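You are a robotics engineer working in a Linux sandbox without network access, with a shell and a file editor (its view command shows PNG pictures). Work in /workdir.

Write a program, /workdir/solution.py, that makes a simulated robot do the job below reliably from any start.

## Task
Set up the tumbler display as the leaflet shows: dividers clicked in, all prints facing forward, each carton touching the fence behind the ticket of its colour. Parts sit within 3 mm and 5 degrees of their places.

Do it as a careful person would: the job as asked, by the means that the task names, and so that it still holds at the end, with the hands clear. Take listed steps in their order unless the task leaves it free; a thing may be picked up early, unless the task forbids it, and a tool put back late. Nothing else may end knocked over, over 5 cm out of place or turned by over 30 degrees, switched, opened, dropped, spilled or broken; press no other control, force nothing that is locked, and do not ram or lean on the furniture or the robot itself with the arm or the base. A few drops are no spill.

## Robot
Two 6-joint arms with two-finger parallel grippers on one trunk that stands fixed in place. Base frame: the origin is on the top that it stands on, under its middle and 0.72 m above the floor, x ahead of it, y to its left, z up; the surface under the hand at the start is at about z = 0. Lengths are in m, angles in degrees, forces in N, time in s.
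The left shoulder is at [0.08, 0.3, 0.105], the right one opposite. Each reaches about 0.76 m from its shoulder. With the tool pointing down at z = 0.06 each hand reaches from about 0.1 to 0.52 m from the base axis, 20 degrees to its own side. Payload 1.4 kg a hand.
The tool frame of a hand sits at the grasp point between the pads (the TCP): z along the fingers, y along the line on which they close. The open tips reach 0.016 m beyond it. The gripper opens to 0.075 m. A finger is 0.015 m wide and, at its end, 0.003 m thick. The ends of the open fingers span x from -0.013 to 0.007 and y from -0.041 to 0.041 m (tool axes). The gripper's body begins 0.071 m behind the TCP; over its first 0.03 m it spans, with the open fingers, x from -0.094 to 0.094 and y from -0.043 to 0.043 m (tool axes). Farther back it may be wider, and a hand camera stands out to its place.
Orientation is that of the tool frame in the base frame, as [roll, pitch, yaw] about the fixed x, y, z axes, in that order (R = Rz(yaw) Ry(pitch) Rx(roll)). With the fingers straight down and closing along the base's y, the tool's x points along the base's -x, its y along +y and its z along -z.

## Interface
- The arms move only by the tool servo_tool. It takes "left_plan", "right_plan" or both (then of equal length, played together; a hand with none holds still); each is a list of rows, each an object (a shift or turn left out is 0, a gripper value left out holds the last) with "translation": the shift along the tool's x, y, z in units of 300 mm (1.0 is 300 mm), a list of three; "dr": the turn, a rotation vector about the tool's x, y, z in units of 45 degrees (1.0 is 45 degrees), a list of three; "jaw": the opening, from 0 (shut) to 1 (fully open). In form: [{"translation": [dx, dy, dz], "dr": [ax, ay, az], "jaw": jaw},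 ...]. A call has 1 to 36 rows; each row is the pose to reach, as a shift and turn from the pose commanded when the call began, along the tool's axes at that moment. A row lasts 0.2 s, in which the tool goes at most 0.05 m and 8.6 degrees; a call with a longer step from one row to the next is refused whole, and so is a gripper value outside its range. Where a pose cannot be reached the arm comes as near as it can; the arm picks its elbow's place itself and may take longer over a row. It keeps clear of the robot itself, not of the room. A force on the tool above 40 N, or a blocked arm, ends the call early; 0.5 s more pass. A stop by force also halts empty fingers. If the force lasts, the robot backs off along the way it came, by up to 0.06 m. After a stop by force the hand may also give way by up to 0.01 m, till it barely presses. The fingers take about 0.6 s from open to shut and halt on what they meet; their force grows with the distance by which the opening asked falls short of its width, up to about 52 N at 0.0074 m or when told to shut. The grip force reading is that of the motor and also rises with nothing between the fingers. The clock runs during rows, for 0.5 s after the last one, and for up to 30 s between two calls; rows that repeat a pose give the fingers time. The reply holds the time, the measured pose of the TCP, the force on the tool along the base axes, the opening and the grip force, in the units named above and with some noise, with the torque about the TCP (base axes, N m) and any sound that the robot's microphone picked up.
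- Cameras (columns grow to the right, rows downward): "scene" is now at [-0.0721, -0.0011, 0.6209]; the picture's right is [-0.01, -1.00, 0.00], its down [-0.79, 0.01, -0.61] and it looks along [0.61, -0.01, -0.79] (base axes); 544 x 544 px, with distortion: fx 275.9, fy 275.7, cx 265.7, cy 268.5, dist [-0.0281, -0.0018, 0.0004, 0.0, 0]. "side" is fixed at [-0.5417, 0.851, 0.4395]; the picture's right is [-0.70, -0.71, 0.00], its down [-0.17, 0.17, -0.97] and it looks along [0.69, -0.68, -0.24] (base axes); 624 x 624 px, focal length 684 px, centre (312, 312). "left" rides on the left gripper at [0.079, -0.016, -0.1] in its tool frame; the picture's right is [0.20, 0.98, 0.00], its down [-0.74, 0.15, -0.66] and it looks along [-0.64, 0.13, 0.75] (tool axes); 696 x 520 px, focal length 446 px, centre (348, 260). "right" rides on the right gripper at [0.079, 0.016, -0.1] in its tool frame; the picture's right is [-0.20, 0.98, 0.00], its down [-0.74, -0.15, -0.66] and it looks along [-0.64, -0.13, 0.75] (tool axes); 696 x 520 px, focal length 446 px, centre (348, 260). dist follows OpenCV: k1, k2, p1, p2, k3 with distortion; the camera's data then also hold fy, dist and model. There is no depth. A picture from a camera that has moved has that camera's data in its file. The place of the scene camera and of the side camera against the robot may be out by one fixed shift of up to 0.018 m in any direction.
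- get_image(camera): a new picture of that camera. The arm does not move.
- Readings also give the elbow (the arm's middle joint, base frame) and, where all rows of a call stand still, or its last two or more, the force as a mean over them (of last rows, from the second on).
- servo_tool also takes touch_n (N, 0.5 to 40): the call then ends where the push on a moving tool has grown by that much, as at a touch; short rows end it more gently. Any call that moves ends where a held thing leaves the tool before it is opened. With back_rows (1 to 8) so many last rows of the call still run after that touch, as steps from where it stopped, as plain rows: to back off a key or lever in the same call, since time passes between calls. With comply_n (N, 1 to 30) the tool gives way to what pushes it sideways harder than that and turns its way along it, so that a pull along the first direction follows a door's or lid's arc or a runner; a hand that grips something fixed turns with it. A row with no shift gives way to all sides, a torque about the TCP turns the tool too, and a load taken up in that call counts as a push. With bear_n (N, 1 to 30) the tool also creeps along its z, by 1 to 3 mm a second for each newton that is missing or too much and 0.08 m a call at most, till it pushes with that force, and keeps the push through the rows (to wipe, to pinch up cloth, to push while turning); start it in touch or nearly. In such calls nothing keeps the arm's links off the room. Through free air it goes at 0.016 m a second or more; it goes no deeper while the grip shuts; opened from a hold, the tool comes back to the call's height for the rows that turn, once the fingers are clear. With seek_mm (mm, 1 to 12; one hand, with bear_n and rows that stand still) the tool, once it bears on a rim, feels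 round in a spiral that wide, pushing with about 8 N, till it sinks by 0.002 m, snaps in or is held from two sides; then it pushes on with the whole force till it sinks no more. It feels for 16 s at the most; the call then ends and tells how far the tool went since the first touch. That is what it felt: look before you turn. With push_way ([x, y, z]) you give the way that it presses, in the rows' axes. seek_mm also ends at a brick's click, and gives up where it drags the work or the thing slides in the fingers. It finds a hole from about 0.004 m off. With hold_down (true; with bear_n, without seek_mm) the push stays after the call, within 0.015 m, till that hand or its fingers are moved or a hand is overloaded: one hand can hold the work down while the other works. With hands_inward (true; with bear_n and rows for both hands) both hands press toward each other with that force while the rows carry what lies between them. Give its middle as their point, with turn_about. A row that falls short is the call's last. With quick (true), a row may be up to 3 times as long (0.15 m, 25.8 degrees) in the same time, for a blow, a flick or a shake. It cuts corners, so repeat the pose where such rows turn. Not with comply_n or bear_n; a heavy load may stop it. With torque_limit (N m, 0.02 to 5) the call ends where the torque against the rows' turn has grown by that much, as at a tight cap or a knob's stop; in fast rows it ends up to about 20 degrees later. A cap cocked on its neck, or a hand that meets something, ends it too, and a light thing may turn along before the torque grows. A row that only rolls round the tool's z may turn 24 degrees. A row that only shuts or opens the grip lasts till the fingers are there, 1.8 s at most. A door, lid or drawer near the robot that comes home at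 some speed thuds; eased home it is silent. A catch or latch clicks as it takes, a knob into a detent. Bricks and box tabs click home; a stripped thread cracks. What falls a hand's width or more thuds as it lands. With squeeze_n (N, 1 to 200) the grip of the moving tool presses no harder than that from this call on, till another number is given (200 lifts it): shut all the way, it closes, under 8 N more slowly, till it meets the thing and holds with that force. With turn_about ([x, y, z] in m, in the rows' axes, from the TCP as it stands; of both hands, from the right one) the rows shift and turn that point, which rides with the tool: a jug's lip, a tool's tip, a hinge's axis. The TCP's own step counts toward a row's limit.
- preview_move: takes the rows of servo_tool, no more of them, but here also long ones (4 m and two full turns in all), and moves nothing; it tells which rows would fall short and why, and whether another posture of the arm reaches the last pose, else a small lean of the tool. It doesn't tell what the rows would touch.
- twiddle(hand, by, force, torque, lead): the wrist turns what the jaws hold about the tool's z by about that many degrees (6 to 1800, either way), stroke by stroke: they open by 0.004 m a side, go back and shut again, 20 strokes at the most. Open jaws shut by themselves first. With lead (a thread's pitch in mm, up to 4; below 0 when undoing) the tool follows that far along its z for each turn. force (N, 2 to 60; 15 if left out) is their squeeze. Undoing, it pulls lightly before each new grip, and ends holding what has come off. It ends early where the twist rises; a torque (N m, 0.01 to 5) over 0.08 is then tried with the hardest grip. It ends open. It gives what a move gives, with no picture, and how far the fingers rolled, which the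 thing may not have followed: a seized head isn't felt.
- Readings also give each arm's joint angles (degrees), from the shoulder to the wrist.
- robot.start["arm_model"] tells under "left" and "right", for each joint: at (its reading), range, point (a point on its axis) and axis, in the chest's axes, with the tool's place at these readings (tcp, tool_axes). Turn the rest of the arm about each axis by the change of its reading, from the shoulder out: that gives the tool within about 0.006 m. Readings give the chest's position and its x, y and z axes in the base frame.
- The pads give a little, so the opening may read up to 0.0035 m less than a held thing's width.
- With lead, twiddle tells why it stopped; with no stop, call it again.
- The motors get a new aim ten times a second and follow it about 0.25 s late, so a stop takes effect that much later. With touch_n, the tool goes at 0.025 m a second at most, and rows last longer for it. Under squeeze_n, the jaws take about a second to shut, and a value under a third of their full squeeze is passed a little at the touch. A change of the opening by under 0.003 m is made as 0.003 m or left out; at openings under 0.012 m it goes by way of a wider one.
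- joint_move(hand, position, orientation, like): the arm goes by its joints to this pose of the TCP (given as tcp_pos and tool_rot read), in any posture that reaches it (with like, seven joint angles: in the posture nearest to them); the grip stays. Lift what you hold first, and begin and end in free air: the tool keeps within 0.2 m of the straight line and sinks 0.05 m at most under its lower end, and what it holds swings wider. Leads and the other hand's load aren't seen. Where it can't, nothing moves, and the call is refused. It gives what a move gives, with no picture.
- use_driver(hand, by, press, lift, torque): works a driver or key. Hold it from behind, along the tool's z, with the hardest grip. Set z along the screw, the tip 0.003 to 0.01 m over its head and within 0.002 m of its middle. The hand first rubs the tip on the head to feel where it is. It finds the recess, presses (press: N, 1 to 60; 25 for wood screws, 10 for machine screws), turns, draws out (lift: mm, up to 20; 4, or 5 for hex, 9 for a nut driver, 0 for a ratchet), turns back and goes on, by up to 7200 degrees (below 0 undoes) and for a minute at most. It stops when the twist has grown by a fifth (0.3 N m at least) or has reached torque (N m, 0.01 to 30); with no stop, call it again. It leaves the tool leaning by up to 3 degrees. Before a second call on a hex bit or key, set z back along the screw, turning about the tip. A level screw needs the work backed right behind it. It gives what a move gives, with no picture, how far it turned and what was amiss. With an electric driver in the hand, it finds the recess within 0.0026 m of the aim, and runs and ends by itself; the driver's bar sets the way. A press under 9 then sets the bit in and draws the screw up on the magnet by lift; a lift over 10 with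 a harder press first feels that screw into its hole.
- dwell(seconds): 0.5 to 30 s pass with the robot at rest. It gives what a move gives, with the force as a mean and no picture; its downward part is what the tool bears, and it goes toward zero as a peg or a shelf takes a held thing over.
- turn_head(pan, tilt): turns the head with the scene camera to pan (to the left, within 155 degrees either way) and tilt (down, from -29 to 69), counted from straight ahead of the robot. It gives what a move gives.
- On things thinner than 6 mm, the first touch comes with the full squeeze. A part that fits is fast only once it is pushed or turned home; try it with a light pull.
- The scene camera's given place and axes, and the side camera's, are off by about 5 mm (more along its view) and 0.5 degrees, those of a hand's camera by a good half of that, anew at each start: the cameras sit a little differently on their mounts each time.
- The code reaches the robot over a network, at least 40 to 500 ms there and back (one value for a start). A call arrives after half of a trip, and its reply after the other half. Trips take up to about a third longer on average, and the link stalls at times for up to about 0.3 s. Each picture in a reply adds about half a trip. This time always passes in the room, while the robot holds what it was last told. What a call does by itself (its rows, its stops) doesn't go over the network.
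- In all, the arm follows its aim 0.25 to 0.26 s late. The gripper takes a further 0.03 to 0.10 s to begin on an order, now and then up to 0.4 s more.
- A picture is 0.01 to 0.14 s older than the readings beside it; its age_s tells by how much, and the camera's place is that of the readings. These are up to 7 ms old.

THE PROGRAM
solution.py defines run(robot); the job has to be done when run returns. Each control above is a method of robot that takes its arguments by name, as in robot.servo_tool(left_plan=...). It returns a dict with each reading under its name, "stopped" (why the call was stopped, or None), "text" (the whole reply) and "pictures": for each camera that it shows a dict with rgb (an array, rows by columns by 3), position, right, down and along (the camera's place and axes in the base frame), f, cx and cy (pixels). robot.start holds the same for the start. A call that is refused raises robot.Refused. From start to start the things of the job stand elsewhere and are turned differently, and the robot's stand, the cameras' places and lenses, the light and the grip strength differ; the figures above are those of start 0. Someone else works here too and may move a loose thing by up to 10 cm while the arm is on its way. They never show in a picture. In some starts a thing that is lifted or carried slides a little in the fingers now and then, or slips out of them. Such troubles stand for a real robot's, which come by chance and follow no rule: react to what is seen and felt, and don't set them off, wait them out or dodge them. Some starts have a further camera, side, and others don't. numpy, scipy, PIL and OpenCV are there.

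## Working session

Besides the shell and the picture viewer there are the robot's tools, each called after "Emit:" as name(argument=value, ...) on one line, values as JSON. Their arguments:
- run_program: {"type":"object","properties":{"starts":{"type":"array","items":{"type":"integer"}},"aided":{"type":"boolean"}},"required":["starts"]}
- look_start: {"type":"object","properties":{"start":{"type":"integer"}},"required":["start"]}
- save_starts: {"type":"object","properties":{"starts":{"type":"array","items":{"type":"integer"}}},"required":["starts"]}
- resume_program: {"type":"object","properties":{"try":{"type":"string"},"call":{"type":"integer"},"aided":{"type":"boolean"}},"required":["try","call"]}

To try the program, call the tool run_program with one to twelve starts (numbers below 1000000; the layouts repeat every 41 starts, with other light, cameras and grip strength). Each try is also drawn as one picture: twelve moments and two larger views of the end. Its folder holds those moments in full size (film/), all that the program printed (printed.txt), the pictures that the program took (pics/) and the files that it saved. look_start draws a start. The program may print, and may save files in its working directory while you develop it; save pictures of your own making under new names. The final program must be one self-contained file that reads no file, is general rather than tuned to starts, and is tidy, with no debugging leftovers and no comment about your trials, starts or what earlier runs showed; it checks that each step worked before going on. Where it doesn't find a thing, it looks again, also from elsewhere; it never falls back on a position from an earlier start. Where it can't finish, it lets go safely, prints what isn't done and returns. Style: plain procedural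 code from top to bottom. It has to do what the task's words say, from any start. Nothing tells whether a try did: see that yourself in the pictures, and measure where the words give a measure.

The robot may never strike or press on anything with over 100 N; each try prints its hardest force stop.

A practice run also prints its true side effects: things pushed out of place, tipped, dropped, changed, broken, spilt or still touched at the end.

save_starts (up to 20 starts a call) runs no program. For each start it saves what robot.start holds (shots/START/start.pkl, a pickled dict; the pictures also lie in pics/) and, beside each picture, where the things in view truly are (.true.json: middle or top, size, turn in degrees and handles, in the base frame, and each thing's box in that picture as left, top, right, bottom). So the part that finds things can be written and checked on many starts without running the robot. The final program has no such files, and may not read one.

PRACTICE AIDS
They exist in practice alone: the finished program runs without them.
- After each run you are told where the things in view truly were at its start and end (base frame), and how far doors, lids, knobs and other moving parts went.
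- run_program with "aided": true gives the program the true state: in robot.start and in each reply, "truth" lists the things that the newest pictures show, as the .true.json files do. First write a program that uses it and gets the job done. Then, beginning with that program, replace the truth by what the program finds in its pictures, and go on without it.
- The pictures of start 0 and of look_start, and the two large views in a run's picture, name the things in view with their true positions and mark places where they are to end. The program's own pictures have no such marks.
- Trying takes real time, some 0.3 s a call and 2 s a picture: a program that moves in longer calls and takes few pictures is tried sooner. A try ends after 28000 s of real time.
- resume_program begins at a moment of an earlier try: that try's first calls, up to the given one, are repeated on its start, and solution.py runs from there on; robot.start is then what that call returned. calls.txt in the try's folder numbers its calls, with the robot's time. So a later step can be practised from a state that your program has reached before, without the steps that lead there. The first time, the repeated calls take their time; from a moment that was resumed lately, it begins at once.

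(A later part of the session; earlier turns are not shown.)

```bash
cd /workdir; wc -l src/*; cat src/f_looking.py
```

```text
   191 src/a_geometry.py
    92 src/b_shapes.py
   183 src/c_vision.py
   168 src/d_belief.py
   254 src/e_motion.py
    86 src/f_looking.py
   242 src/f_search.py
   163 src/g_grasps.py
   360 src/h_parts.py
   164 src/i_cartons.py
   186 src/j_deck.py
   256 src/k_fallen.py
   162 src/l_survey.py
   207 src/m_steps.py
    32 src/z_run.py
  2746 total
# ---------------------------------------------------------------- looking at things

# How squarely a camera is to look at a thing's front or back, from and to.
ANYHOW, FACE_ON, EDGE_ON = (0, 1), (0.47, 1), (0, 0.4)


def look(eyes, *names):
    """Looks for these things with these cameras, the best view of each first; gives those that were found."""
    views, found = [take_view(eye) for eye in eyes], set()
    for name in names:
        for view in sorted(views, key=lambda view: blur(view, pose_of(view['camera']), name, boxes_of(THINGS))):
            if locate(view, name):
                found.add(name)
                if 'votes' in THINGS[name]:
                    read_print(view, name)
    return found


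def blur(view, camera, name, boxes, balls=None):
    """About how many mm a thing's pose stays in doubt after a picture from a camera at this pose.
    Across a carton's lane, where it can't be felt, the doubt counts more."""
    here, model = pose_of(name), THINGS[name]['shape']
    T = inv(camera) @ here
    some = {key: model[key][::1 + len(model['points']) // 300] for key in ('points', 'ways')}
    k, uv, normals = in_sight(view, some, T, [(to_box @ here, half) for to_box, half in boxes])
    points = carry(T, some['points'][k])
    if balls is not None:
        centres, rays = carry(inv(camera), balls[0]), points / norm(points, axis=1)[:, None]
        along = np.clip(rays @ centres.T, 0, norm(points, axis=1)[:, None])
        free = (norm(along[..., None] * rays[:, None] - centres, axis=-1) > balls[1] + 0.005).all(1)
        points, normals = points[free], normals[free]
    a = np.c_[normals, -(normals * points[:, :2]).sum(1) / points[:, 2]] * view['K'][0, 0] / points[:, 2:] * MM
    J = np.c_[a, np.cross(points - T[:3, 3], a) / 0.06]
    doubts = inv(J.T @ J / (1 + len(J) / 150) + np.eye(6) / 100)
    across = T[:3, 0] @ doubts[:3, :3] @ T[:3, 0] * (name in CARTONS)
    return (np.trace(doubts) + 12 * across) ** 0.5 + 0.2 * len(some['points']) / (len(J) + 5)


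def viewpoint(hand, names, facing, others=True):
    """How good the best safe view of these things is for a hand's camera (less is better), and the joint angles
    for it. The other arm counts as it stands, or as parked."""
    target = carry(pose_of(names[0]), THINGS[names[0]]['shape']['points']).mean(0)[None]
    q = RANDOM.uniform(LOW + 10 * DEG, HIGH - 10 * DEG, (100000, 6))
    q[:, 0] = np.arctan2(*(target[0] - BASE[hand])[1::-1]) + RANDOM.uniform(-1, 1, len(q))
    q[:, 3] = np.clip(RANDOM.uniform(90, 210, len(q)) * DEG - q[:, 1] - q[:, 2], LOW[3] + 0.15, HIGH[3] - 0.15)
    cameras = fk(hand, q) @ camera_mount(hand)
    x, y, z = carry(inv(cameras), target)[:, 0].T
    square = np.abs((cameras[:, :3, 3] - target) @ pose_of(names[0])[:3, 1]) / norm([x, y, z], axis=0)
    q = q[(square >= facing[0]) & (square <= facing[1]) & (np.abs(x) < 0.45 * z) & (np.abs(y + 0.2 * z) < 0.3 * z)
          & (z > 0.16) & (z < 0.55)][:4000]
    rest = true_angles(other(hand)) if others else PARKED[other(hand)]
    room = clearance(hand, q, hand_balls(hand, OPENING), obstacles() + boxes_of(riders_of(other(hand))), others)
    room *= gap(*arm_balls(hand, q, hand_balls(hand, OPENING)), arm_boxes(other(hand), rest)) > 0.06
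    q = q[room > max(0.012, min(0.04, 0.7 * room.max(initial=0)))][:200 if others else 80]
    view = {'K': ARMS[hand]['K'], 'free': np.pad(np.full((480, 656), 9.0), 20)}
    mask_fingers(view, camera_mount(hand), OPENING)
    balls = arm_balls(other(hand), rest, hand_balls(other(hand), ARMS[other(hand)]['width']))
    boxes = [b for b in boxes_of(THINGS) if gap(target[None], 0, [b]) < 0.2]
    costs = [sum(blur(view, camera, name, boxes, balls) for name in names)
             for camera in fk(hand, q) @ camera_mount(hand)]
    costs += 0.15 * norm(q - true_angles(hand), axis=1)
    DEV.say('    watch', hand, names, len(q), g(np.sort(costs)[:3], 2))  #D
    return (costs.min(), q[costs.argmin()]) if len(q) else (np.inf, None)


def best_eyes(name, facing):
    """The hands, the one first whose camera sees a part and its base better; one that is at work is preferred."""
    names = name, THINGS[name]['on']
    return sorted(HANDS, key=lambda hand: viewpoint(hand, names, facing, False)[0] * (1 + 0.3 * parked(hand)))


def watch(hand, *names, facing=ANYHOW):
    """Takes a hand to where its camera has a good view of these things. Tells whether there is such a place."""
    _, q = viewpoint(hand, names, facing)
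    if q is not None:
        travel(hand, q, OPENING)
    return q is not None


def approach(hand, goal, name, opening=None):
    """Takes the tool to a pose near a thing. Where the room is tight, it looks from a little way off first."""
    at = inv(pose_of(name)) @ goal
    if not travel(hand, reach(hand, goal), opening, wary=True):
        look([hand], THINGS[name]['on'] or name)
        travel(hand, reach(hand, pose_of(name) @ at), opening)
```

```bash
cd /workdir; cat src/h_parts.py
```

```text
# ---------------------------------------------------------------- taking and setting the parts
# The thing 'place' is where the held part is to go: on the deck, or back in its rack.

GENTLE = 9


def lose(name):
    THINGS[name]['lost'] = True
    raise Trouble(f'the {name} is not where it was')


def lies(name):
    return THINGS[name]['on'] is None and pose_of(name)[2, 2] < 0.5


def upright(name):
    """A thing's pose, but for the lean of a small plate in its slot: closing fingers take that out."""
    T = pose_of(name)
    return T if name == 'header' or lies(name) else place(*T[:2, 3], yaw_of(T), T[2, 3])


def spare_base(hand, goal, opening):
    """Shifts a pose of the tool along the pads, by as little as keeps the fingers off the arm's own base."""
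    along = np.cross(goal[:3, 1], (0, 0, 1))
    goals = shift(*np.outer(along * np.sign(along @ (goal[:3, 3] - BASE[hand])), np.arange(11) * MM)) @ goal
    return goals[np.minimum(off_base(hand, goals, opening), 0.001).argmax()]


def close_on(hand, name, chosen, thickness):
    """Comes up to a thing, looking as it goes, and grips it with the chosen grasp. Gives that grasp's pose."""
    kind, base = THINGS[name]['kind'], THINGS[name]['on']
    grasp, _, away = (part[chosen] for part in GRASPS[kind])
    opening = HANDLING[kind]['opening']
    if kind == 'ticket' and off_base(hand, upright(name) @ grasp, opening) < 0.003:
        opening = NARROW
    approach(hand, upright(name) @ grasp @ away, name, opening)
    doubt(name, IN_SLOT if base else ON_TABLE)
    for ahead in (0.5, 0):
        if name not in look([hand], *[base] * bool(base), name) and (ahead or not base):
            lose(name)
        ARMS[hand]['away'] = shift(*away[:3, 3] * (1 - ahead))
        goals = [upright(name) @ grasp @ shift(*away[:3, 3] * k) for k in (ahead + 0.4, ahead)]
        if glide(hand, [spare_base(hand, goal, opening) for goal in goals]):
            raise Trouble(f'the hand met something on its way to the {name}')
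    stop = all(grip(hand, 0, GENTLE if kind == 'carton' else 200) for _ in range(2))
    DEV.say('  gripped', ARMS[hand]['width'], f(inv(pose_of(name) @ grasp) @ pose_of(hand)))  #D
    if stop or not max(EMPTY, thickness - 0.0035) < ARMS[hand]['width'] < thickness + 0.002:
        grip(hand, opening)
        lose(name)
    return grasp


def let_go(hand, opening):
    """Opens the fingers and draws the hand back the way it came."""
    grip(hand, opening)
    away, ARMS[hand]['away'] = ARMS[hand]['away'], None
    glide(hand, [pose_of(hand) @ away])


def in_lane(name):
    """Tells whether this is a carton that is down in its lane."""
    if name not in CARTONS:
        return False
    miss = twist(inv(pose_of('deck') @ homes('carton', LANES[THINGS[name]['colour']])[0]) @ pose_of(name))
    return (np.abs(miss) < (0.01, 0.05, 0.03, 0.25, 0.25, 0.25)).all()


def take(hand, name, chosen):
    """Takes a part with this grasp and lifts it out."""
    kind = THINGS[name]['kind']
    THINGS[name]['tried'][HANDS.index(hand), 0, chosen] += 0.15 * (kind != 'carton')
    grasp = close_on(hand, name, chosen, SIZE[kind][1] * MM)
    start = upright(name)
    lift = 0.006 if in_lane(name) else HANDLING[kind]['lift'] + (THINGS[name]['on'] == 'deck') * 0.02
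    x, _, z, _, pitch, _ = twist(inv(grasp) @ inv(start) @ pose_of(hand))
    held = grasp @ shift(x, 0, z) @ turn(1, pitch)
    seat = (THINGS[name]['on'], THINGS[name]['at']) if THINGS[name]['on'] and kind != 'carton' else None
    set_thing(name, hand, inv(held), [0] * 6, retries=0, seat=seat)
    if glide(hand, [shift(z=lift) @ start @ held]):
        raise Trouble(f'the {name} did not come out')
    slid(name, (2.5, 0.3, 2.5, 0.5, 2, 0.5))
    look([hand], name)


def tool_for(name, T):
    """The tool's pose with a held part at the pose T against its place."""
    return pose_of('place') @ T @ inv(THINGS[name]['at'])


def put(hand, name, stages, end=0, step=0.003):
    """Takes a held part through stages against its place: a pose each, and the force (N)
    with which the middle or an end of its foot is to push there."""
    foot, stages = pose_of('place') @ shift(end * HANDLING[THINGS[name]['kind']]['foot'] / 2), stages[:1] + stages
    pushes = [push(force, foot) for _, force in stages]
    stop = glide(hand, [tool_for(name, T) for T, _ in stages], step, pushes, angle=1.2)
    if stop:
        raise Trouble(f'with the {name}: {stop}')


def offset(name, end=0):
    """Where the middle or an end of a part's foot is against its place, and how it is turned."""
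    corner = shift(end * HANDLING[THINGS[name]['kind']]['foot'] / 2)
    return twist(inv(pose_of('place') @ corner) @ pose_of(name) @ corner)


def measure(eyes, name, end=0):
    """Looks at a part and at what it is to go into, and gives its offset."""
    base = THINGS['place']['on']
    if THINGS[name]['on'] in HANDS:
        slid(name, IN_HAND)
    found = look(eyes, base, name)
    for thing in (base, name):
        if thing not in found and thing not in look({*eyes, 'scene'}, thing):
            lose(thing)
    DEV.say('  offset', f(offset(name, end)), 'sd', f(np.sqrt(np.diag(doubt_between(name, base, pose_of(name))))), [ARMS[h]['force'] for h in HANDS if riders_of(h)])  #D
    DEV.check(name)  #D
    return offset(name, end)


def observe(hand, name):
    """Brings the other hand to where it sees a held part at its place. Gives the cameras to look with."""
    watching = watch(other(hand), name, THINGS['place']['on'])
    return [other(hand)] * watching + [hand] + ['scene'] * (name == 'header' or not watching)


def feel(hand, name, end, pose_for, at, way, mark, most, load=0.0, peck=0.0):
    """Slides a corner of a held part from a point along a way, bearing down with a load (N), until it has passed
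    a mark on that way or holds against the most push. Gives where it got to, and whether it was held. With a
    peck (N) the corner is pressed down wherever it catches, and counts as held only if it then sinks."""
    way, force = np.array(way), 0.0
    if peck:
        put(hand, name, [(pose_for(at), (0, 0, -peck))], end)
    start = now = offset(name, end)[:3]
    for _ in range(36):
        here = at + way * ((now - at) @ way)
        put(hand, name, [(pose_for(here + 0.0015 * way), force * way - (0, 0, load))], end)
        before, now = now, offset(name, end)[:3]
        gone = (now - before) @ way
        DEV.trail.append(np.r_[now / MM, force])  #D
        if peck and (now[2] < max(start[2], before[2] - 0.0006) or force > 1.2):
            here = at + way * ((now - at) @ way - 0.0005 * force)
            put(hand, name, [(pose_for(here), -0.4 * way - (0, 0, peck))], end)
            DEV.trail.append(np.r_[offset(name, end)[:3] / MM, -peck])  #D
            if offset(name, end)[2] < start[2] - 0.0017:
                DEV.felt(way, start, True)  #D
                return offset(name, end)[:3], True
        force = max(0.0, force + 0.5 * (gone < 0.0007) - 0.4 * (gone > 0.0025))
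        if force > most or now @ way > mark:
            break
    DEV.felt(way, start, force > most and not peck)  #D
    return now, force > most and not peck


def bearable(name, end):
    """The pushes (N) along a held plate and down that a corner of its foot takes without its turning in the fingers."""
    x, _, z = inv(THINGS[name]['at'])[:3, 3]
    lever = abs(end * HANDLING[THINGS[name]['kind']]['foot'] / 2 - x)
    return np.clip(0.22 / z, 1.4, 2.4), np.clip(0.25 / lever, 2, 3.5)


def find_slot(hand, name):
    """Lowers one corner of a held plate beside its slot, and feels for the slot and then for its end.
    The place is moved to where it was felt. Gives that end and the side that the plate leans to."""
    kind, goal, rim = THINGS[name]['kind'], THINGS['place']['at'], THINGS['place']['depth']
    ways = [(end, side) for end in (-1, 1) for side in (-1, 1) if kind != 'ticket' or side < 0]
    q = ik(hand, np.array([[tool_for(name, entering(kind, *way, (0, 0, z))) for way in ways]
                           for z in (rim + 0.02, rim - 0.005)]))
    room = np.minimum(clearance(hand, q, hand_balls(hand, 0.004), obstacles()) / MM, slack(q)).min(0)
    liking = [2 * bearable(name, end)[1] + 2 * end * goal[1, 0] - 3 * side * goal[1, 1] * (kind == 'fence')
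              for end, side in ways]
    end, side = ways[(np.minimum(room, 12) + liking - 20 * (room < 0)).argmax()]
    DEV.say('  ways', g(room), end, side, g(bearable(name, end)))  #D
    pose_for, inset = partial(entering, kind, end, side), 0.005 - 0.002 * (end * goal[1, 0] < -0.5)
    along, down = bearable(name, end)
    approach(hand, tool_for(name, pose_for((-end * inset, -side * 0.003, rim + 0.03))), 'place')
    eyes = observe(hand, name)
    for back in (0.0035, 0.005, 0.0025, 0.0065):
        measure(eyes, name, end)
        at = np.array([-end * inset, -side * back, rim + 0.007])
        glide(hand, [tool_for(name, pose_for(at + (0, 0, z))) for z in (0.006, 0.003)], 0.005)
        measure(eyes, name, end)
        corner = pose_of('place') @ shift(end * HANDLING[kind]['foot'] / 2)
        settle(hand, tool_for(name, pose_for(at)), corner[:3, 3] + (0, 0, at[2]))
        top, rests = feel(hand, name, end, pose_for, at, (0, 0, -1), 0.006 - rim, 1.4)
        at[2] = top[2] - 0.001
        now, sunk = feel(hand, name, end, pose_for, at, (0, side, 0), 0.005, 3.4, 1.3, down) if rests else (top, False)
        if sunk and abs(now[1]) < 0.0045:
            at[1:] = now[1], top[2] - HANDLING[kind]['deep']
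            now, stops = feel(hand, name, end, pose_for, at, (end, 0, 0), 0.009, along, 0.8)
            put(hand, name, [(pose_for((now[0], *at[1:])), (0, 0, -1.5))], end)
            now = offset(name, end)[:3]
            DEV.say('  felt', f(now - (0, 0, rim)), 'top', f(top - (0, 0, rim)), stops)  #D
            if stops and now[2] < top[2] - 0.0012:
                THINGS['place']['at'] = goal @ shift(end * max(end * now[0] - 0.0008, -0.0025), now[1], top[2] - rim)
                return end, side
        glide(hand, [shift(z=rim + 0.014 - offset(name, end)[2]) @ pose_of(hand)], 0.005)
    raise Trouble(f'the {name} does not find its slot')


def check_seat(name, across=np.inf):
    """Takes a close look at a part that was set in, and a second one if it seems off. Tells whether it sits right,
    and no farther to one side than given."""
    kind, thing, sideways = THINGS[name]['kind'], THINGS[name], []
    limits = np.array(HANDLING[kind]['within']) * np.repeat([MM, DEG], 3)
    facing, sizes = (ANYHOW, (3, 7, 0.5, 0.5, 0.5, 3)) if kind == 'carton' else (FACE_ON, (1, 0.7, 3, 3.5, 1.5, 0.4))
    set_thing('place', thing['on'], thing['home'], [0] * 6)
    thing['at'] = thing['home']
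    for hand in best_eyes(name, facing) * 2:
        set_thing(name, thing['on'], thing['home'], sizes)
        if inspect(name, [hand], facing):
            DEV.say('  seat', name, f(offset(name)))  #D
            DEV.check(name)  #D
            sideways.append(offset(name)[0])
            right = (np.abs(offset(name)) <= limits).all() and abs(np.mean(sideways)) < across
            if right or len(sideways) == 2:
                return right
    return False if sideways else lose(name)


def release(hand, name, across=np.inf):
    """Lets a part go in its place and checks that it sits there."""
    set_thing(name, THINGS['place']['on'], THINGS[name]['home'], IN_SLOT)
    let_go(hand, HANDLING[THINGS[name]['kind']]['loose'])
    if not check_seat(name, across):
        raise Trouble(f'the {name} does not sit right')


def insert(hand, name):
    """Sets a held plate into its slot and presses it home; a divider must click."""
    kind, rim = THINGS[name]['kind'], THINGS['place']['depth']
    ARMS[hand]['heard'] = ''
    end, side = find_slot(hand, name)
    force = (end * 0.8 * bearable(name, end)[0], 0, -1.5)
    levelling = [(entering(kind, end, side, (end * 0.001, 0, rim - deep), tilt, lean), force)
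                 for deep, tilt, lean in ((0.006, 1, 1), (0.006, 1, 0), (0.008, 0, 0))]
    put(hand, name, levelling + [(np.eye(4), (0, 0, -2))], end)
    DEV.say('  level', f(offset(name)))  #D
    if max(offset(name, end)[2] for end in (-1, 1)) > rim - 0.001:
        raise Trouble(f'the {name} sticks on the rim of its slot')
    clicks, before = kind == 'divider' and THINGS['place']['on'] == 'deck', 2
    for force in (12, 18, 24, 30, 35) if clicks else (4, 7, 11):
        put(hand, name, [(np.eye(4), (0, 0, -before)), (np.eye(4), (0, 0, -force))])
        DEV.say('  press', force, f(offset(name)), ARMS[hand]['force'], [x for x in ARMS[hand]['heard'].splitlines() if 'heard' in x])  #D
        before, home = force, 'snap' in ARMS[hand]['heard'] if clicks else offset(name)[2] < 0.001
        if home:
            break
    put(hand, name, [(np.eye(4), (0, 0, -force)) for force in (before, 1, 0)], step=0.006)
    if not home and (clicks or offset(name)[2] > rim / 2):
        raise Trouble(f'the {name} does not go home')
    release(hand, name)


def top_of(hand, name):
    """How far forward the top of a seated plate leans in the play of its slot, as a hand's camera sees it;
    NaN if it doesn't."""
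    thing = THINGS[name]
    set_thing(name, thing['on'], thing['home'], (0.7, 0.4, 0.4, 4.2, 0.3, 0.3))
    found = name in look([hand], thing['on'], name)
    top = inv(thing['home']) @ thing['at'] @ shift(z=SIZE[thing['kind']][2] * MM)
    DEV.say('  lean', name, found, g(-top[1, 3] / MM), ARMS[hand]['width'])  #D
    DEV.check(name)  #D
    return -top[1, 3] if found else np.nan


def leans(name):
    """Looks along a seated plate from two places. Tells whether it leans by nearly all of its play; for the fence,
    which the cartons back, only forward counts."""
    tops = []
    for hand in np.repeat(best_eyes(name, EDGE_ON), 2):
        if len(tops) < 2:
            park(other(hand))
            top = top_of(hand, name) if watch(hand, name, THINGS[name]['on'], facing=EDGE_ON) else np.nan
            tops += [] if np.isnan(top) else [top]
    top = sum(tops) / max(1, len(tops))
    return top > 0.0012 if name == 'fence' else abs(top) > 0.002


def tip_ticket(hand, name, guide):
    """Rocks a ticket between the opened fingers, so that it drops home, and leans it back as far as it goes.
    Then the hand stands still and the fingers close by small steps, until the ticket is just past upright.
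    That draws its foot to the middle of the slot, where it can't lean far to either side."""
    ARMS[hand]['away'] = inv(guide) @ shift(z=0.03) @ guide
    swinging = shift(z=-0.096 - carry(guide, spots((-13, 7), [0], [16]))[:, 2].min()) @ guide
    for _ in range(5):
        for opening, y in ((0.013, 2.5), (0.013, -2.5), (0.013, 7), (0.013, 2.5), (0.024, -3.5)):
            if abs(ARMS[hand]['width'] - opening) > 0.002:
                grip(hand, opening)
            glide(hand, [pose_of('place') @ shift(z=0.125) @ turn(0, y / 96) @ swinging], 0.002)
        start = top_of(hand, name)
        if np.isnan(start):
            continue
        for opening in np.arange(23, 5, -1) * MM:
            grip(hand, opening + 0.0042)
            grip(hand, opening)
            if top_of(hand, name) - start > 0.0037:
                break
        grip(hand, max(0.02, opening + 0.0042))
        if 0.0035 < top_of(hand, name) - start < 0.0049:
            break
    let_go(hand, ARMS[hand]['width'])


def nudge_plate(name):
    """Brings a hand to a plate that leans, and stands it up: a ticket between the opened fingers, the fence
    with the shut ones from the front, each time a little farther. Tells whether a hand gets there."""
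    thing = THINGS[name]
    guides, dislike, opening = NUDGES[thing['kind']]
    tools = pose_of('place') @ guides
    eases = np.array([ease(hand, np.stack([tools, shift(z=0.03) @ tools]), opening, obstacles(name)) for hand in HANDS])
    if eases.max() <= 0:
        return False
    idle = np.c_[[parked(hand) for hand in HANDS]]
    liking = eases - 0.5 * dislike + RANDOM.uniform(0, 0.15, eases.shape) - 0.2 * idle
    k, chosen = np.unravel_index(np.where(eases > 0, liking, -9).argmax(), eases.shape)
    hand, guide = HANDS[k], guides[chosen]
    DEV.say('NUDGE', name, hand, f(guide), eases.max())  #D
    park(other(hand))
    approach(hand, pose_of('place') @ shift(z=0.03) @ guide, name, opening)
    ARMS[hand]['away'] = inv(guide) @ shift(0, -0.012 * (name == 'fence'), 0.03) @ guide
    advance = [(0, 0.0055 + 0.0015 * thing['nudges'], 0)] * (name == 'fence')
    for at in [(0, 0, 0.016), (0, 0, 0)] + advance:
        look([hand], thing['on'], name)
        goal = pose_of('place') @ shift(*at) @ guide
        settle(hand, goal, (goal @ shift(z=0.016))[:3, 3])
    thing['nudges'] += 1
    if name == 'fence':
        DEV.check(name)  #D
        let_go(hand, 0)
    else:
        tip_ticket(hand, name, guide)
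    return True


def straighten(name):
    """Nudges a seated plate for as long as it leans in its slot, three times at the most. The fence is nudged once
    in any case, for the cartons leave it leaning forward."""
    thing = THINGS[name]
    while not check_seat(name) or name == 'fence' and not thing['nudges'] or leans(name):
        if thing['nudges'] >= 3 or not nudge_plate(name):
            print(f'The {name} may lean in its slot.')
            return


def insert_ticket(hand, name):
    """Puts a ticket's foot into its slot, then stands it up with the opened fingers, so that it drops home."""
    rim = THINGS['place']['depth']
    end, side = find_slot(hand, name)
    put(hand, name, [(entering('ticket', end, side, (end * 0.001, 0, rim - 0.004), tilt), (end * 1.5, 0, -1.5))
                     for tilt in (1, 0, 0)], end)
    DEV.say('  level', f(offset(name)))  #D
    if max(offset(name, end)[2] for end in (-1, 1)) > rim - 0.0008:
        raise Trouble(f'the {name} sticks on the rim of its slot')
    put(hand, name, [(inv(pose_of('place')) @ pose_of(name), (0, 0, 0))])
    guide = TICKET_GUIDE @ inv(THINGS[name]['at'])
    set_thing(name, THINGS['place']['on'], THINGS[name]['home'], IN_SLOT)
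    grip(hand, 0.008)
    tip_ticket(hand, name, guide)
    if not check_seat(name):
        straighten(name)
```

```bash
cd /workdir; cat src/e_motion.py
```

```text
# ---------------------------------------------------------------- moving an arm

ROOM = [box(shift(z=-1), (4000, 4000, 1000)), box(shift(-0.04), (150, 80, 700)), box(np.eye(4), (100, 100, 100))]
PARKED = {hand: np.array([-25 * SIDE[hand], -30, 72, 48, 0, 0]) * DEG for hand in HANDS}
STIFFNESS = np.array([80, 80, 80, 10, 10, 10])
SHORT = 'the arm did not get there'
EMPTY = 0.0012
WEIGHT = {'header': 0.45, 'carton': 1.0}
RESERVE = np.array([0, 0, 6, 0, 6, 0]) * DEG
FRICTION = np.array([0.12, 0.25, 0.14, 0.16, 0.18, 0.16]) * DEG


class Trouble(Exception):
    """A step did not work."""


def troubles():
    """What ends a step early: a trouble, a refused call, or a fit or a plan that comes to nothing."""
    return Trouble, WORLD['robot'].Refused, ValueError, LookupError


def other(hand):
    return HANDS[1 - HANDS.index(hand)]


def read(reply):
    for hand, arm in ARMS.items():
        R = Rotation.from_euler('xyz', reply[hand + '_tool_rot'], degrees=True).as_matrix()
        q = (np.array(reply[hand + '_joint angles'])[[0, 1, 3, 4, 5, 6]] - (0, 0, 0, 0, 90, 0)) * DEG
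        q[[0, 4, 5]] *= SIDE[hand]
        arm['q'] = angles_near(hand, pose(R, reply[hand + '_tcp_pos']), q)
        arm['width'] = reply[hand + '_gripper_width']
        arm['force'] = np.array(reply[hand + '_contact_force'])


def check_grips():
    """Notes a part that has left the fingers as lost somewhere under them."""
    for hand in HANDS:
        for name in riders_of(hand):
            across = SIZE[THINGS[name]['kind']][np.abs(THINGS[name]['at'][1, :3]).argmax()] * MM
            if ARMS[hand]['width'] < max(EMPTY, across - 0.008):
                here = pose_of(name)
                set_thing(name, None, place(*here[:2, 3], yaw_of(here)), ON_TABLE, lost=True)
                raise Trouble(f'the {name} slipped out of the fingers')


def send(hand, aims, opening=None, **options):
    """Gives the motors these angles, a row each. Tells why the arm stopped early, if it did.
    After a row that fell short, the aim is known only roughly until the arm next rests in free air."""
    arm = ARMS[hand]
    for first in range(0, len(aims), 36):
        part = aims[first:first + 36]
        steps = [twist(inv(fk(hand, arm['aim'])) @ T) for T in fk(hand, part)]
        rows = [{'translation': list(v[:3] / 0.3), 'dr': list(v[3:] / (45 * DEG))} for v in steps]
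        if opening is not None:
            rows[0]['jaw'] = float(np.clip(opening / OPENING, 0, 1))
        reply = WORLD['robot'].servo_tool(**{hand + '_plan': rows}, **options)
        DEV.sent(hand, part, opening, options, reply)  #D
        read(reply)
        short = re.search(r'out of reach.*?row (\d+)', reply['text'])
        if reply['stopped']:
            arm['aim'] = arm['q']
        elif short:
            arm.update(aim=np.vstack([arm['aim'], part])[:int(short[1]) + 1][-2:].mean(0), adrift=True)
        else:
            arm['aim'] = part[-1]
        arm['heard'] += reply['text']
        check_grips()
        if reply['stopped'] or short:
            DEV.say('  stopped:', reply['stopped'], [x for x in reply['text'].splitlines() if 'short' in x])  #D
            return reply['stopped'] or SHORT
    return None


def in_rows(hand, way, step, angle):
    """Spaces rows along a finely sampled way, so that the tool goes at most a step and an angle from row to row."""
    D = inv(fk(hand, way[:-1])) @ fk(hand, way[1:])
    turns = Rotation.from_matrix(D[:, :3, :3]).magnitude()
    count = np.r_[0, np.cumsum(np.maximum(norm(D[:, :3, 3], axis=1) / step, turns / (angle * DEG)) + 1e-6)]
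    marks = np.linspace(0, count[-1], int(count[-1]) + 2)[1:]
    return np.stack([np.interp(marks, count, angles) for angles in way.T], 1)


def drive(hand, way, step=0.008, angle=3, pushes=0, **options):
    """Takes the arm through true joint angles. The soft joints' aim leads by their friction and by their load:
    what the hand holds, and the pushes that it is to give (forces, and torques about the origin)."""
    arm, tools = ARMS[hand], fk(hand, way)
    pushes = pushes + np.zeros((len(way), 6))
    for name in riders_of(hand):
        kind = THINGS[name]['kind']
        middle = (tools @ THINGS[name]['at'] @ shift(z=SIZE[kind][2] * MM / 2))[:, :3, 3]
        pushes += np.c_[0 * middle + (0, 0, 1), np.cross(middle, (0, 0, 1))] * WEIGHT.get(kind, 0)
    pushes[:, 3:] -= np.cross(tools[:, :3, 3], pushes[:, :3])
    way = motor_angles(hand, way) + arm['trim'] + np.einsum('nij,ni->nj', jacobian(hand, way), pushes) / STIFFNESS
    aims = [arm['aim']]
    for before, now in zip(np.vstack([arm['aim'] - FRICTION * arm['lead'], way]), way):
        arm['lead'] = np.clip(arm['lead'] + (now - before) / (0.06 * DEG), -1, 1)
        aims.append(np.clip(now + FRICTION * arm['lead'], LOW - RESERVE, HIGH + RESERVE))
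    return send(hand, in_rows(hand, np.array(aims), step, angle), **options)


def reach(hand, T):
    """Joint angles for tool poses. Where the wrist cannot bend far enough, the tool leans outward about its TCP."""
    for _ in range(4):
        q = ik(hand, T)
        over = np.clip(q[..., 3] - ARMS[hand]['bias'][3] - HIGH[3] + DEG, 0, 6 * DEG)
        axis = shift(*T[..., :3, 3].T) @ turn(2, q[..., 0])
        T = axis @ turn(1, -0.7 * over) @ inv(axis) @ T
    return q


def between(A, B):
    """Poses along the straight line from A to B."""
    v = twist(inv(A) @ B)
    count = int(max(norm(v[:3]) / (4 * MM), norm(v[3:]) / DEG)) + 3
    return A @ small_moves(np.linspace(0, 1, count + 1)[1:, None] * v)


def glide(hand, goals, step=0.008, pushes=None, **options):
    """Takes the tool along straight lines through these poses, each with its push. With pushes, the first
    pose is where it should be already."""
    if pushes is None:
        goals, pushes = [pose_of(hand)] + goals, np.zeros((len(goals) + 1, 6))
    lines = [between(A, B) for A, B in zip(goals, goals[1:])]
    way = reach(hand, np.concatenate(lines))
    if slack(way).min() < -7:
        raise Trouble('a pose is out of reach')
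    pushes = np.vstack([np.linspace(a, b, len(line) + 1)[1:] for a, b, line in zip(pushes, pushes[1:], lines)])
    return drive(hand, way, step, pushes=pushes, **options)


def settle(hand, goal, point):
    """Takes the tool through free air to a pose, and trims the aim until the readings put a point that rides with
    the tool (base frame, at that pose) in its place."""
    arm = ARMS[hand]
    for _ in range(5):
        stop = glide(hand, [pose_of(hand), goal], 0.005, np.zeros((2, 6)))
        if stop and 'left the tool' not in stop:
            raise Trouble('the hand met something')
        miss = carry(pose_of(hand) @ inv(goal), point[None])[0] - point
        DEV.say('    settle', f(miss), g(arm['trim'] / DEG, 2))  #D
        if norm(miss) < 0.001:
            break
        arm['trim'] = np.clip(arm['trim'] + 0.7 * (ik(hand, goal) - true_angles(hand)), -0.8 * DEG, 0.8 * DEG)


def push(force, T):
    """A force along the axes of the frame T at its origin, as a force and a torque about the base frame's."""
    force = T[:3, :3] @ force
    return np.r_[force, np.cross(T[:3, 3], force)]


def grip(hand, opening, squeeze=200):
    """Opens or shuts the fingers. Tells why they stopped early, if they did."""
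    return send(hand, np.array([ARMS[hand]['aim']] * 3), opening, squeeze_n=squeeze)


def obstacles(*left_out):
    """Boxes for all that stands in the room, but for these things."""
    standing = [name for name, thing in THINGS.items() if thing['on'] not in HANDS and name not in left_out]
    zones = [box(pose_of(name), *zone) for name in standing for zone in KEEP_OUT.get(THINGS[name]['kind'], [])]
    return ROOM + boxes_of(standing) + zones + WORLD['unknown']


def load_balls(name):
    """Balls along the edges of a held thing, in the tool's frame."""
    points = THINGS[name]['shape']['points']
    points = points[np.unique(np.round(points / 0.025), axis=0, return_index=True)[1]]
    return np.c_[carry(THINGS[name]['at'], points), np.full(len(points), 0.003)]


def arm_boxes(hand, q):
    """The room that the other arm must leave to this one."""
    frames = joint_frames(hand, q)
    return [box(shift(*BASE[hand]), (130, 130, 150), (0, 0, -105)), box(frames[1], (150, 150, 350), (0, 0, -10)),
            box(frames[2], (170, 140, 330), (-20, 0, -10)), box(frames[6], (260, 150, 300), (5, 0, -260))]


def clearance(hand, q, at_tool, boxes, others=True, leeway=0):
    """How far the arm at these angles is from the boxes and, with some leeway, from what the robot keeps free
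    round itself. The other arm counts as it stands, or as parked."""
    centres, radii = arm_balls(hand, q, at_tool)
    tool, size = centres[..., -len(at_tool):, :], at_tool[:, 3]
    foot = tool - BASE[hand]
    foot[..., 2] = np.maximum(foot[..., 2], 0)
    frames = joint_frames(hand, q)
    least = ((frames[4][..., :3, 3] - BASE[hand]) * frames[0][..., :3, 0]).sum(-1) - 0.03
    upper = carry(inv(frames[1]), tool)
    upper[..., 2] -= np.clip(upper[..., 2], 0, UPPER)
    least = np.minimum(least, (np.minimum(norm(foot, axis=-1) - 0.07, norm(upper, axis=-1) - 0.055) - size).min(-1))
    rest = true_angles(other(hand)) if others else PARKED[other(hand)]
    least = np.minimum(least, gap(centres, radii, arm_boxes(other(hand), rest)))
    return np.minimum(least + leeway, gap(centres, radii, boxes))


def find_way(hand, start, goal, at_tool, boxes):
    """A way between two sets of joint angles that keeps clear of the room, and how clear it is all along."""
    ends = np.array([start, goal])
    leeway = max(0, 0.024 - clearance(hand, ends, at_tool, []).min())
    need = min(0.015, clearance(hand, ends, at_tool, boxes, leeway=leeway).min() - 0.003)
    marks = np.r_[np.linspace(0, 1, 10)[1:] ** 2, np.linspace(1, 2, 9)[1:], 3 - np.linspace(1, 0, 10)[1:] ** 2]
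    blend = np.maximum(0, 1 - np.abs(marks[:, None] - np.arange(4)))
    for scatters in ((0, 25, 15, 8, 30, 12, 6), (50, 30, 15, 8, 20, 10, 4), (70, 40, 25, 12, 30, 15, 6)) * 2:
        best = np.linspace(start, goal, 4)
        for attempt, scatter in enumerate(scatters):
            ways = np.repeat(best[None], 70 if scatter else 1, 0)
            noise = RANDOM.normal(size=(len(ways) - 1, 2, 6)) * 0.6 + RANDOM.normal(size=(len(ways) - 1, 1, 6)) * 0.8
            ways[1:, 1:3] = np.clip(ways[1:, 1:3] + noise * scatter * DEG * (0.5, 0.8, 0.8, 1, 0.6, 0.6),
                                    LOW + 6 * DEG, HIGH - 6 * DEG)
            gaps = clearance(hand, blend @ ways, at_tool, boxes, leeway=leeway)
            lengths = norm(np.diff(blend @ ways, axis=1, prepend=ways[:, :1]), axis=-1)
            risk = 2500 * np.maximum(0, 0.045 - gaps) ** 2 + 2000 * np.maximum(0, need + 0.001 - gaps)
            best = ways[(lengths * (1 + risk) + 0.02 * risk).sum(1).argmin()]
            way = np.vstack([np.linspace(a, b, 40, endpoint=False) for a, b in zip(best, best[1:])] + [goal])
            gaps = clearance(hand, way, at_tool, boxes, leeway=leeway)
            if gaps.min() >= need and (attempt >= 3 or gaps[20:-20].min() > 0.027):
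                DEV.say('    travel', hand, attempt, 'gap', g(gaps[[0, 30, 60, 90, -1]] / MM, 0), g(gaps.min() / MM), g(goal / DEG, 0), g(leeway / MM, 0))  #D
                return way, gaps
    DEV.say('  no way', hand, g(gaps[::10] / MM, 0), g(start / DEG, 0), g(goal / DEG, 0))  #D
    raise Trouble('there is no clear way for the arm')


def travel(hand, goal, opening=None, wary=False):
    """Takes the arm to these true joint angles. The fingers shut to an opening before it, or open to it after.
    If wary, it stops short of a goal where the room is tight. Tells whether it went all the way."""
    arm = ARMS[hand]
    if opening is not None and opening < arm['width'] - 0.002:
        grip(hand, opening)
    at_tool = np.vstack([hand_balls(hand, arm['width'])] + [load_balls(name) for name in riders_of(hand)])
    arm['trim'] = np.zeros(6)
    for attempt in range(3):
        way, gaps = find_way(hand, true_angles(hand), goal, at_tool, obstacles() + boxes_of(riders_of(other(hand))))
        count = np.flatnonzero(gaps > 0.028).max(initial=0) + 1 if wary and gaps[-1] < 0.018 else len(way)
        stop = drive(hand, way[:count], np.clip(gaps[:count] * 0.9, 0.012, 0.044), 7.5)
        lag = twist(inv(fk(hand, arm['aim'])) @ fk(hand, arm['q']))
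        arrived = not stop and norm(lag[:3]) < 0.014 and norm(lag[3:]) < 5 * DEG
        if arm.pop('adrift', False) or not (arrived or stop):
            arm['aim'] = arm['q'] + FRICTION * arm['lead']
        if arrived:
            break
        if attempt == 2 or stop not in (None, SHORT):
            raise Trouble(stop or SHORT)
    if opening is not None and opening > arm['width'] + 0.002 and count == len(way):
        grip(hand, opening)
    return count == len(way)


def parked(hand):
    return np.abs(true_angles(hand) - PARKED[hand]).max() < 10 * DEG


def park(hand):
    if not parked(hand):
        travel(hand, PARKED[hand])
```

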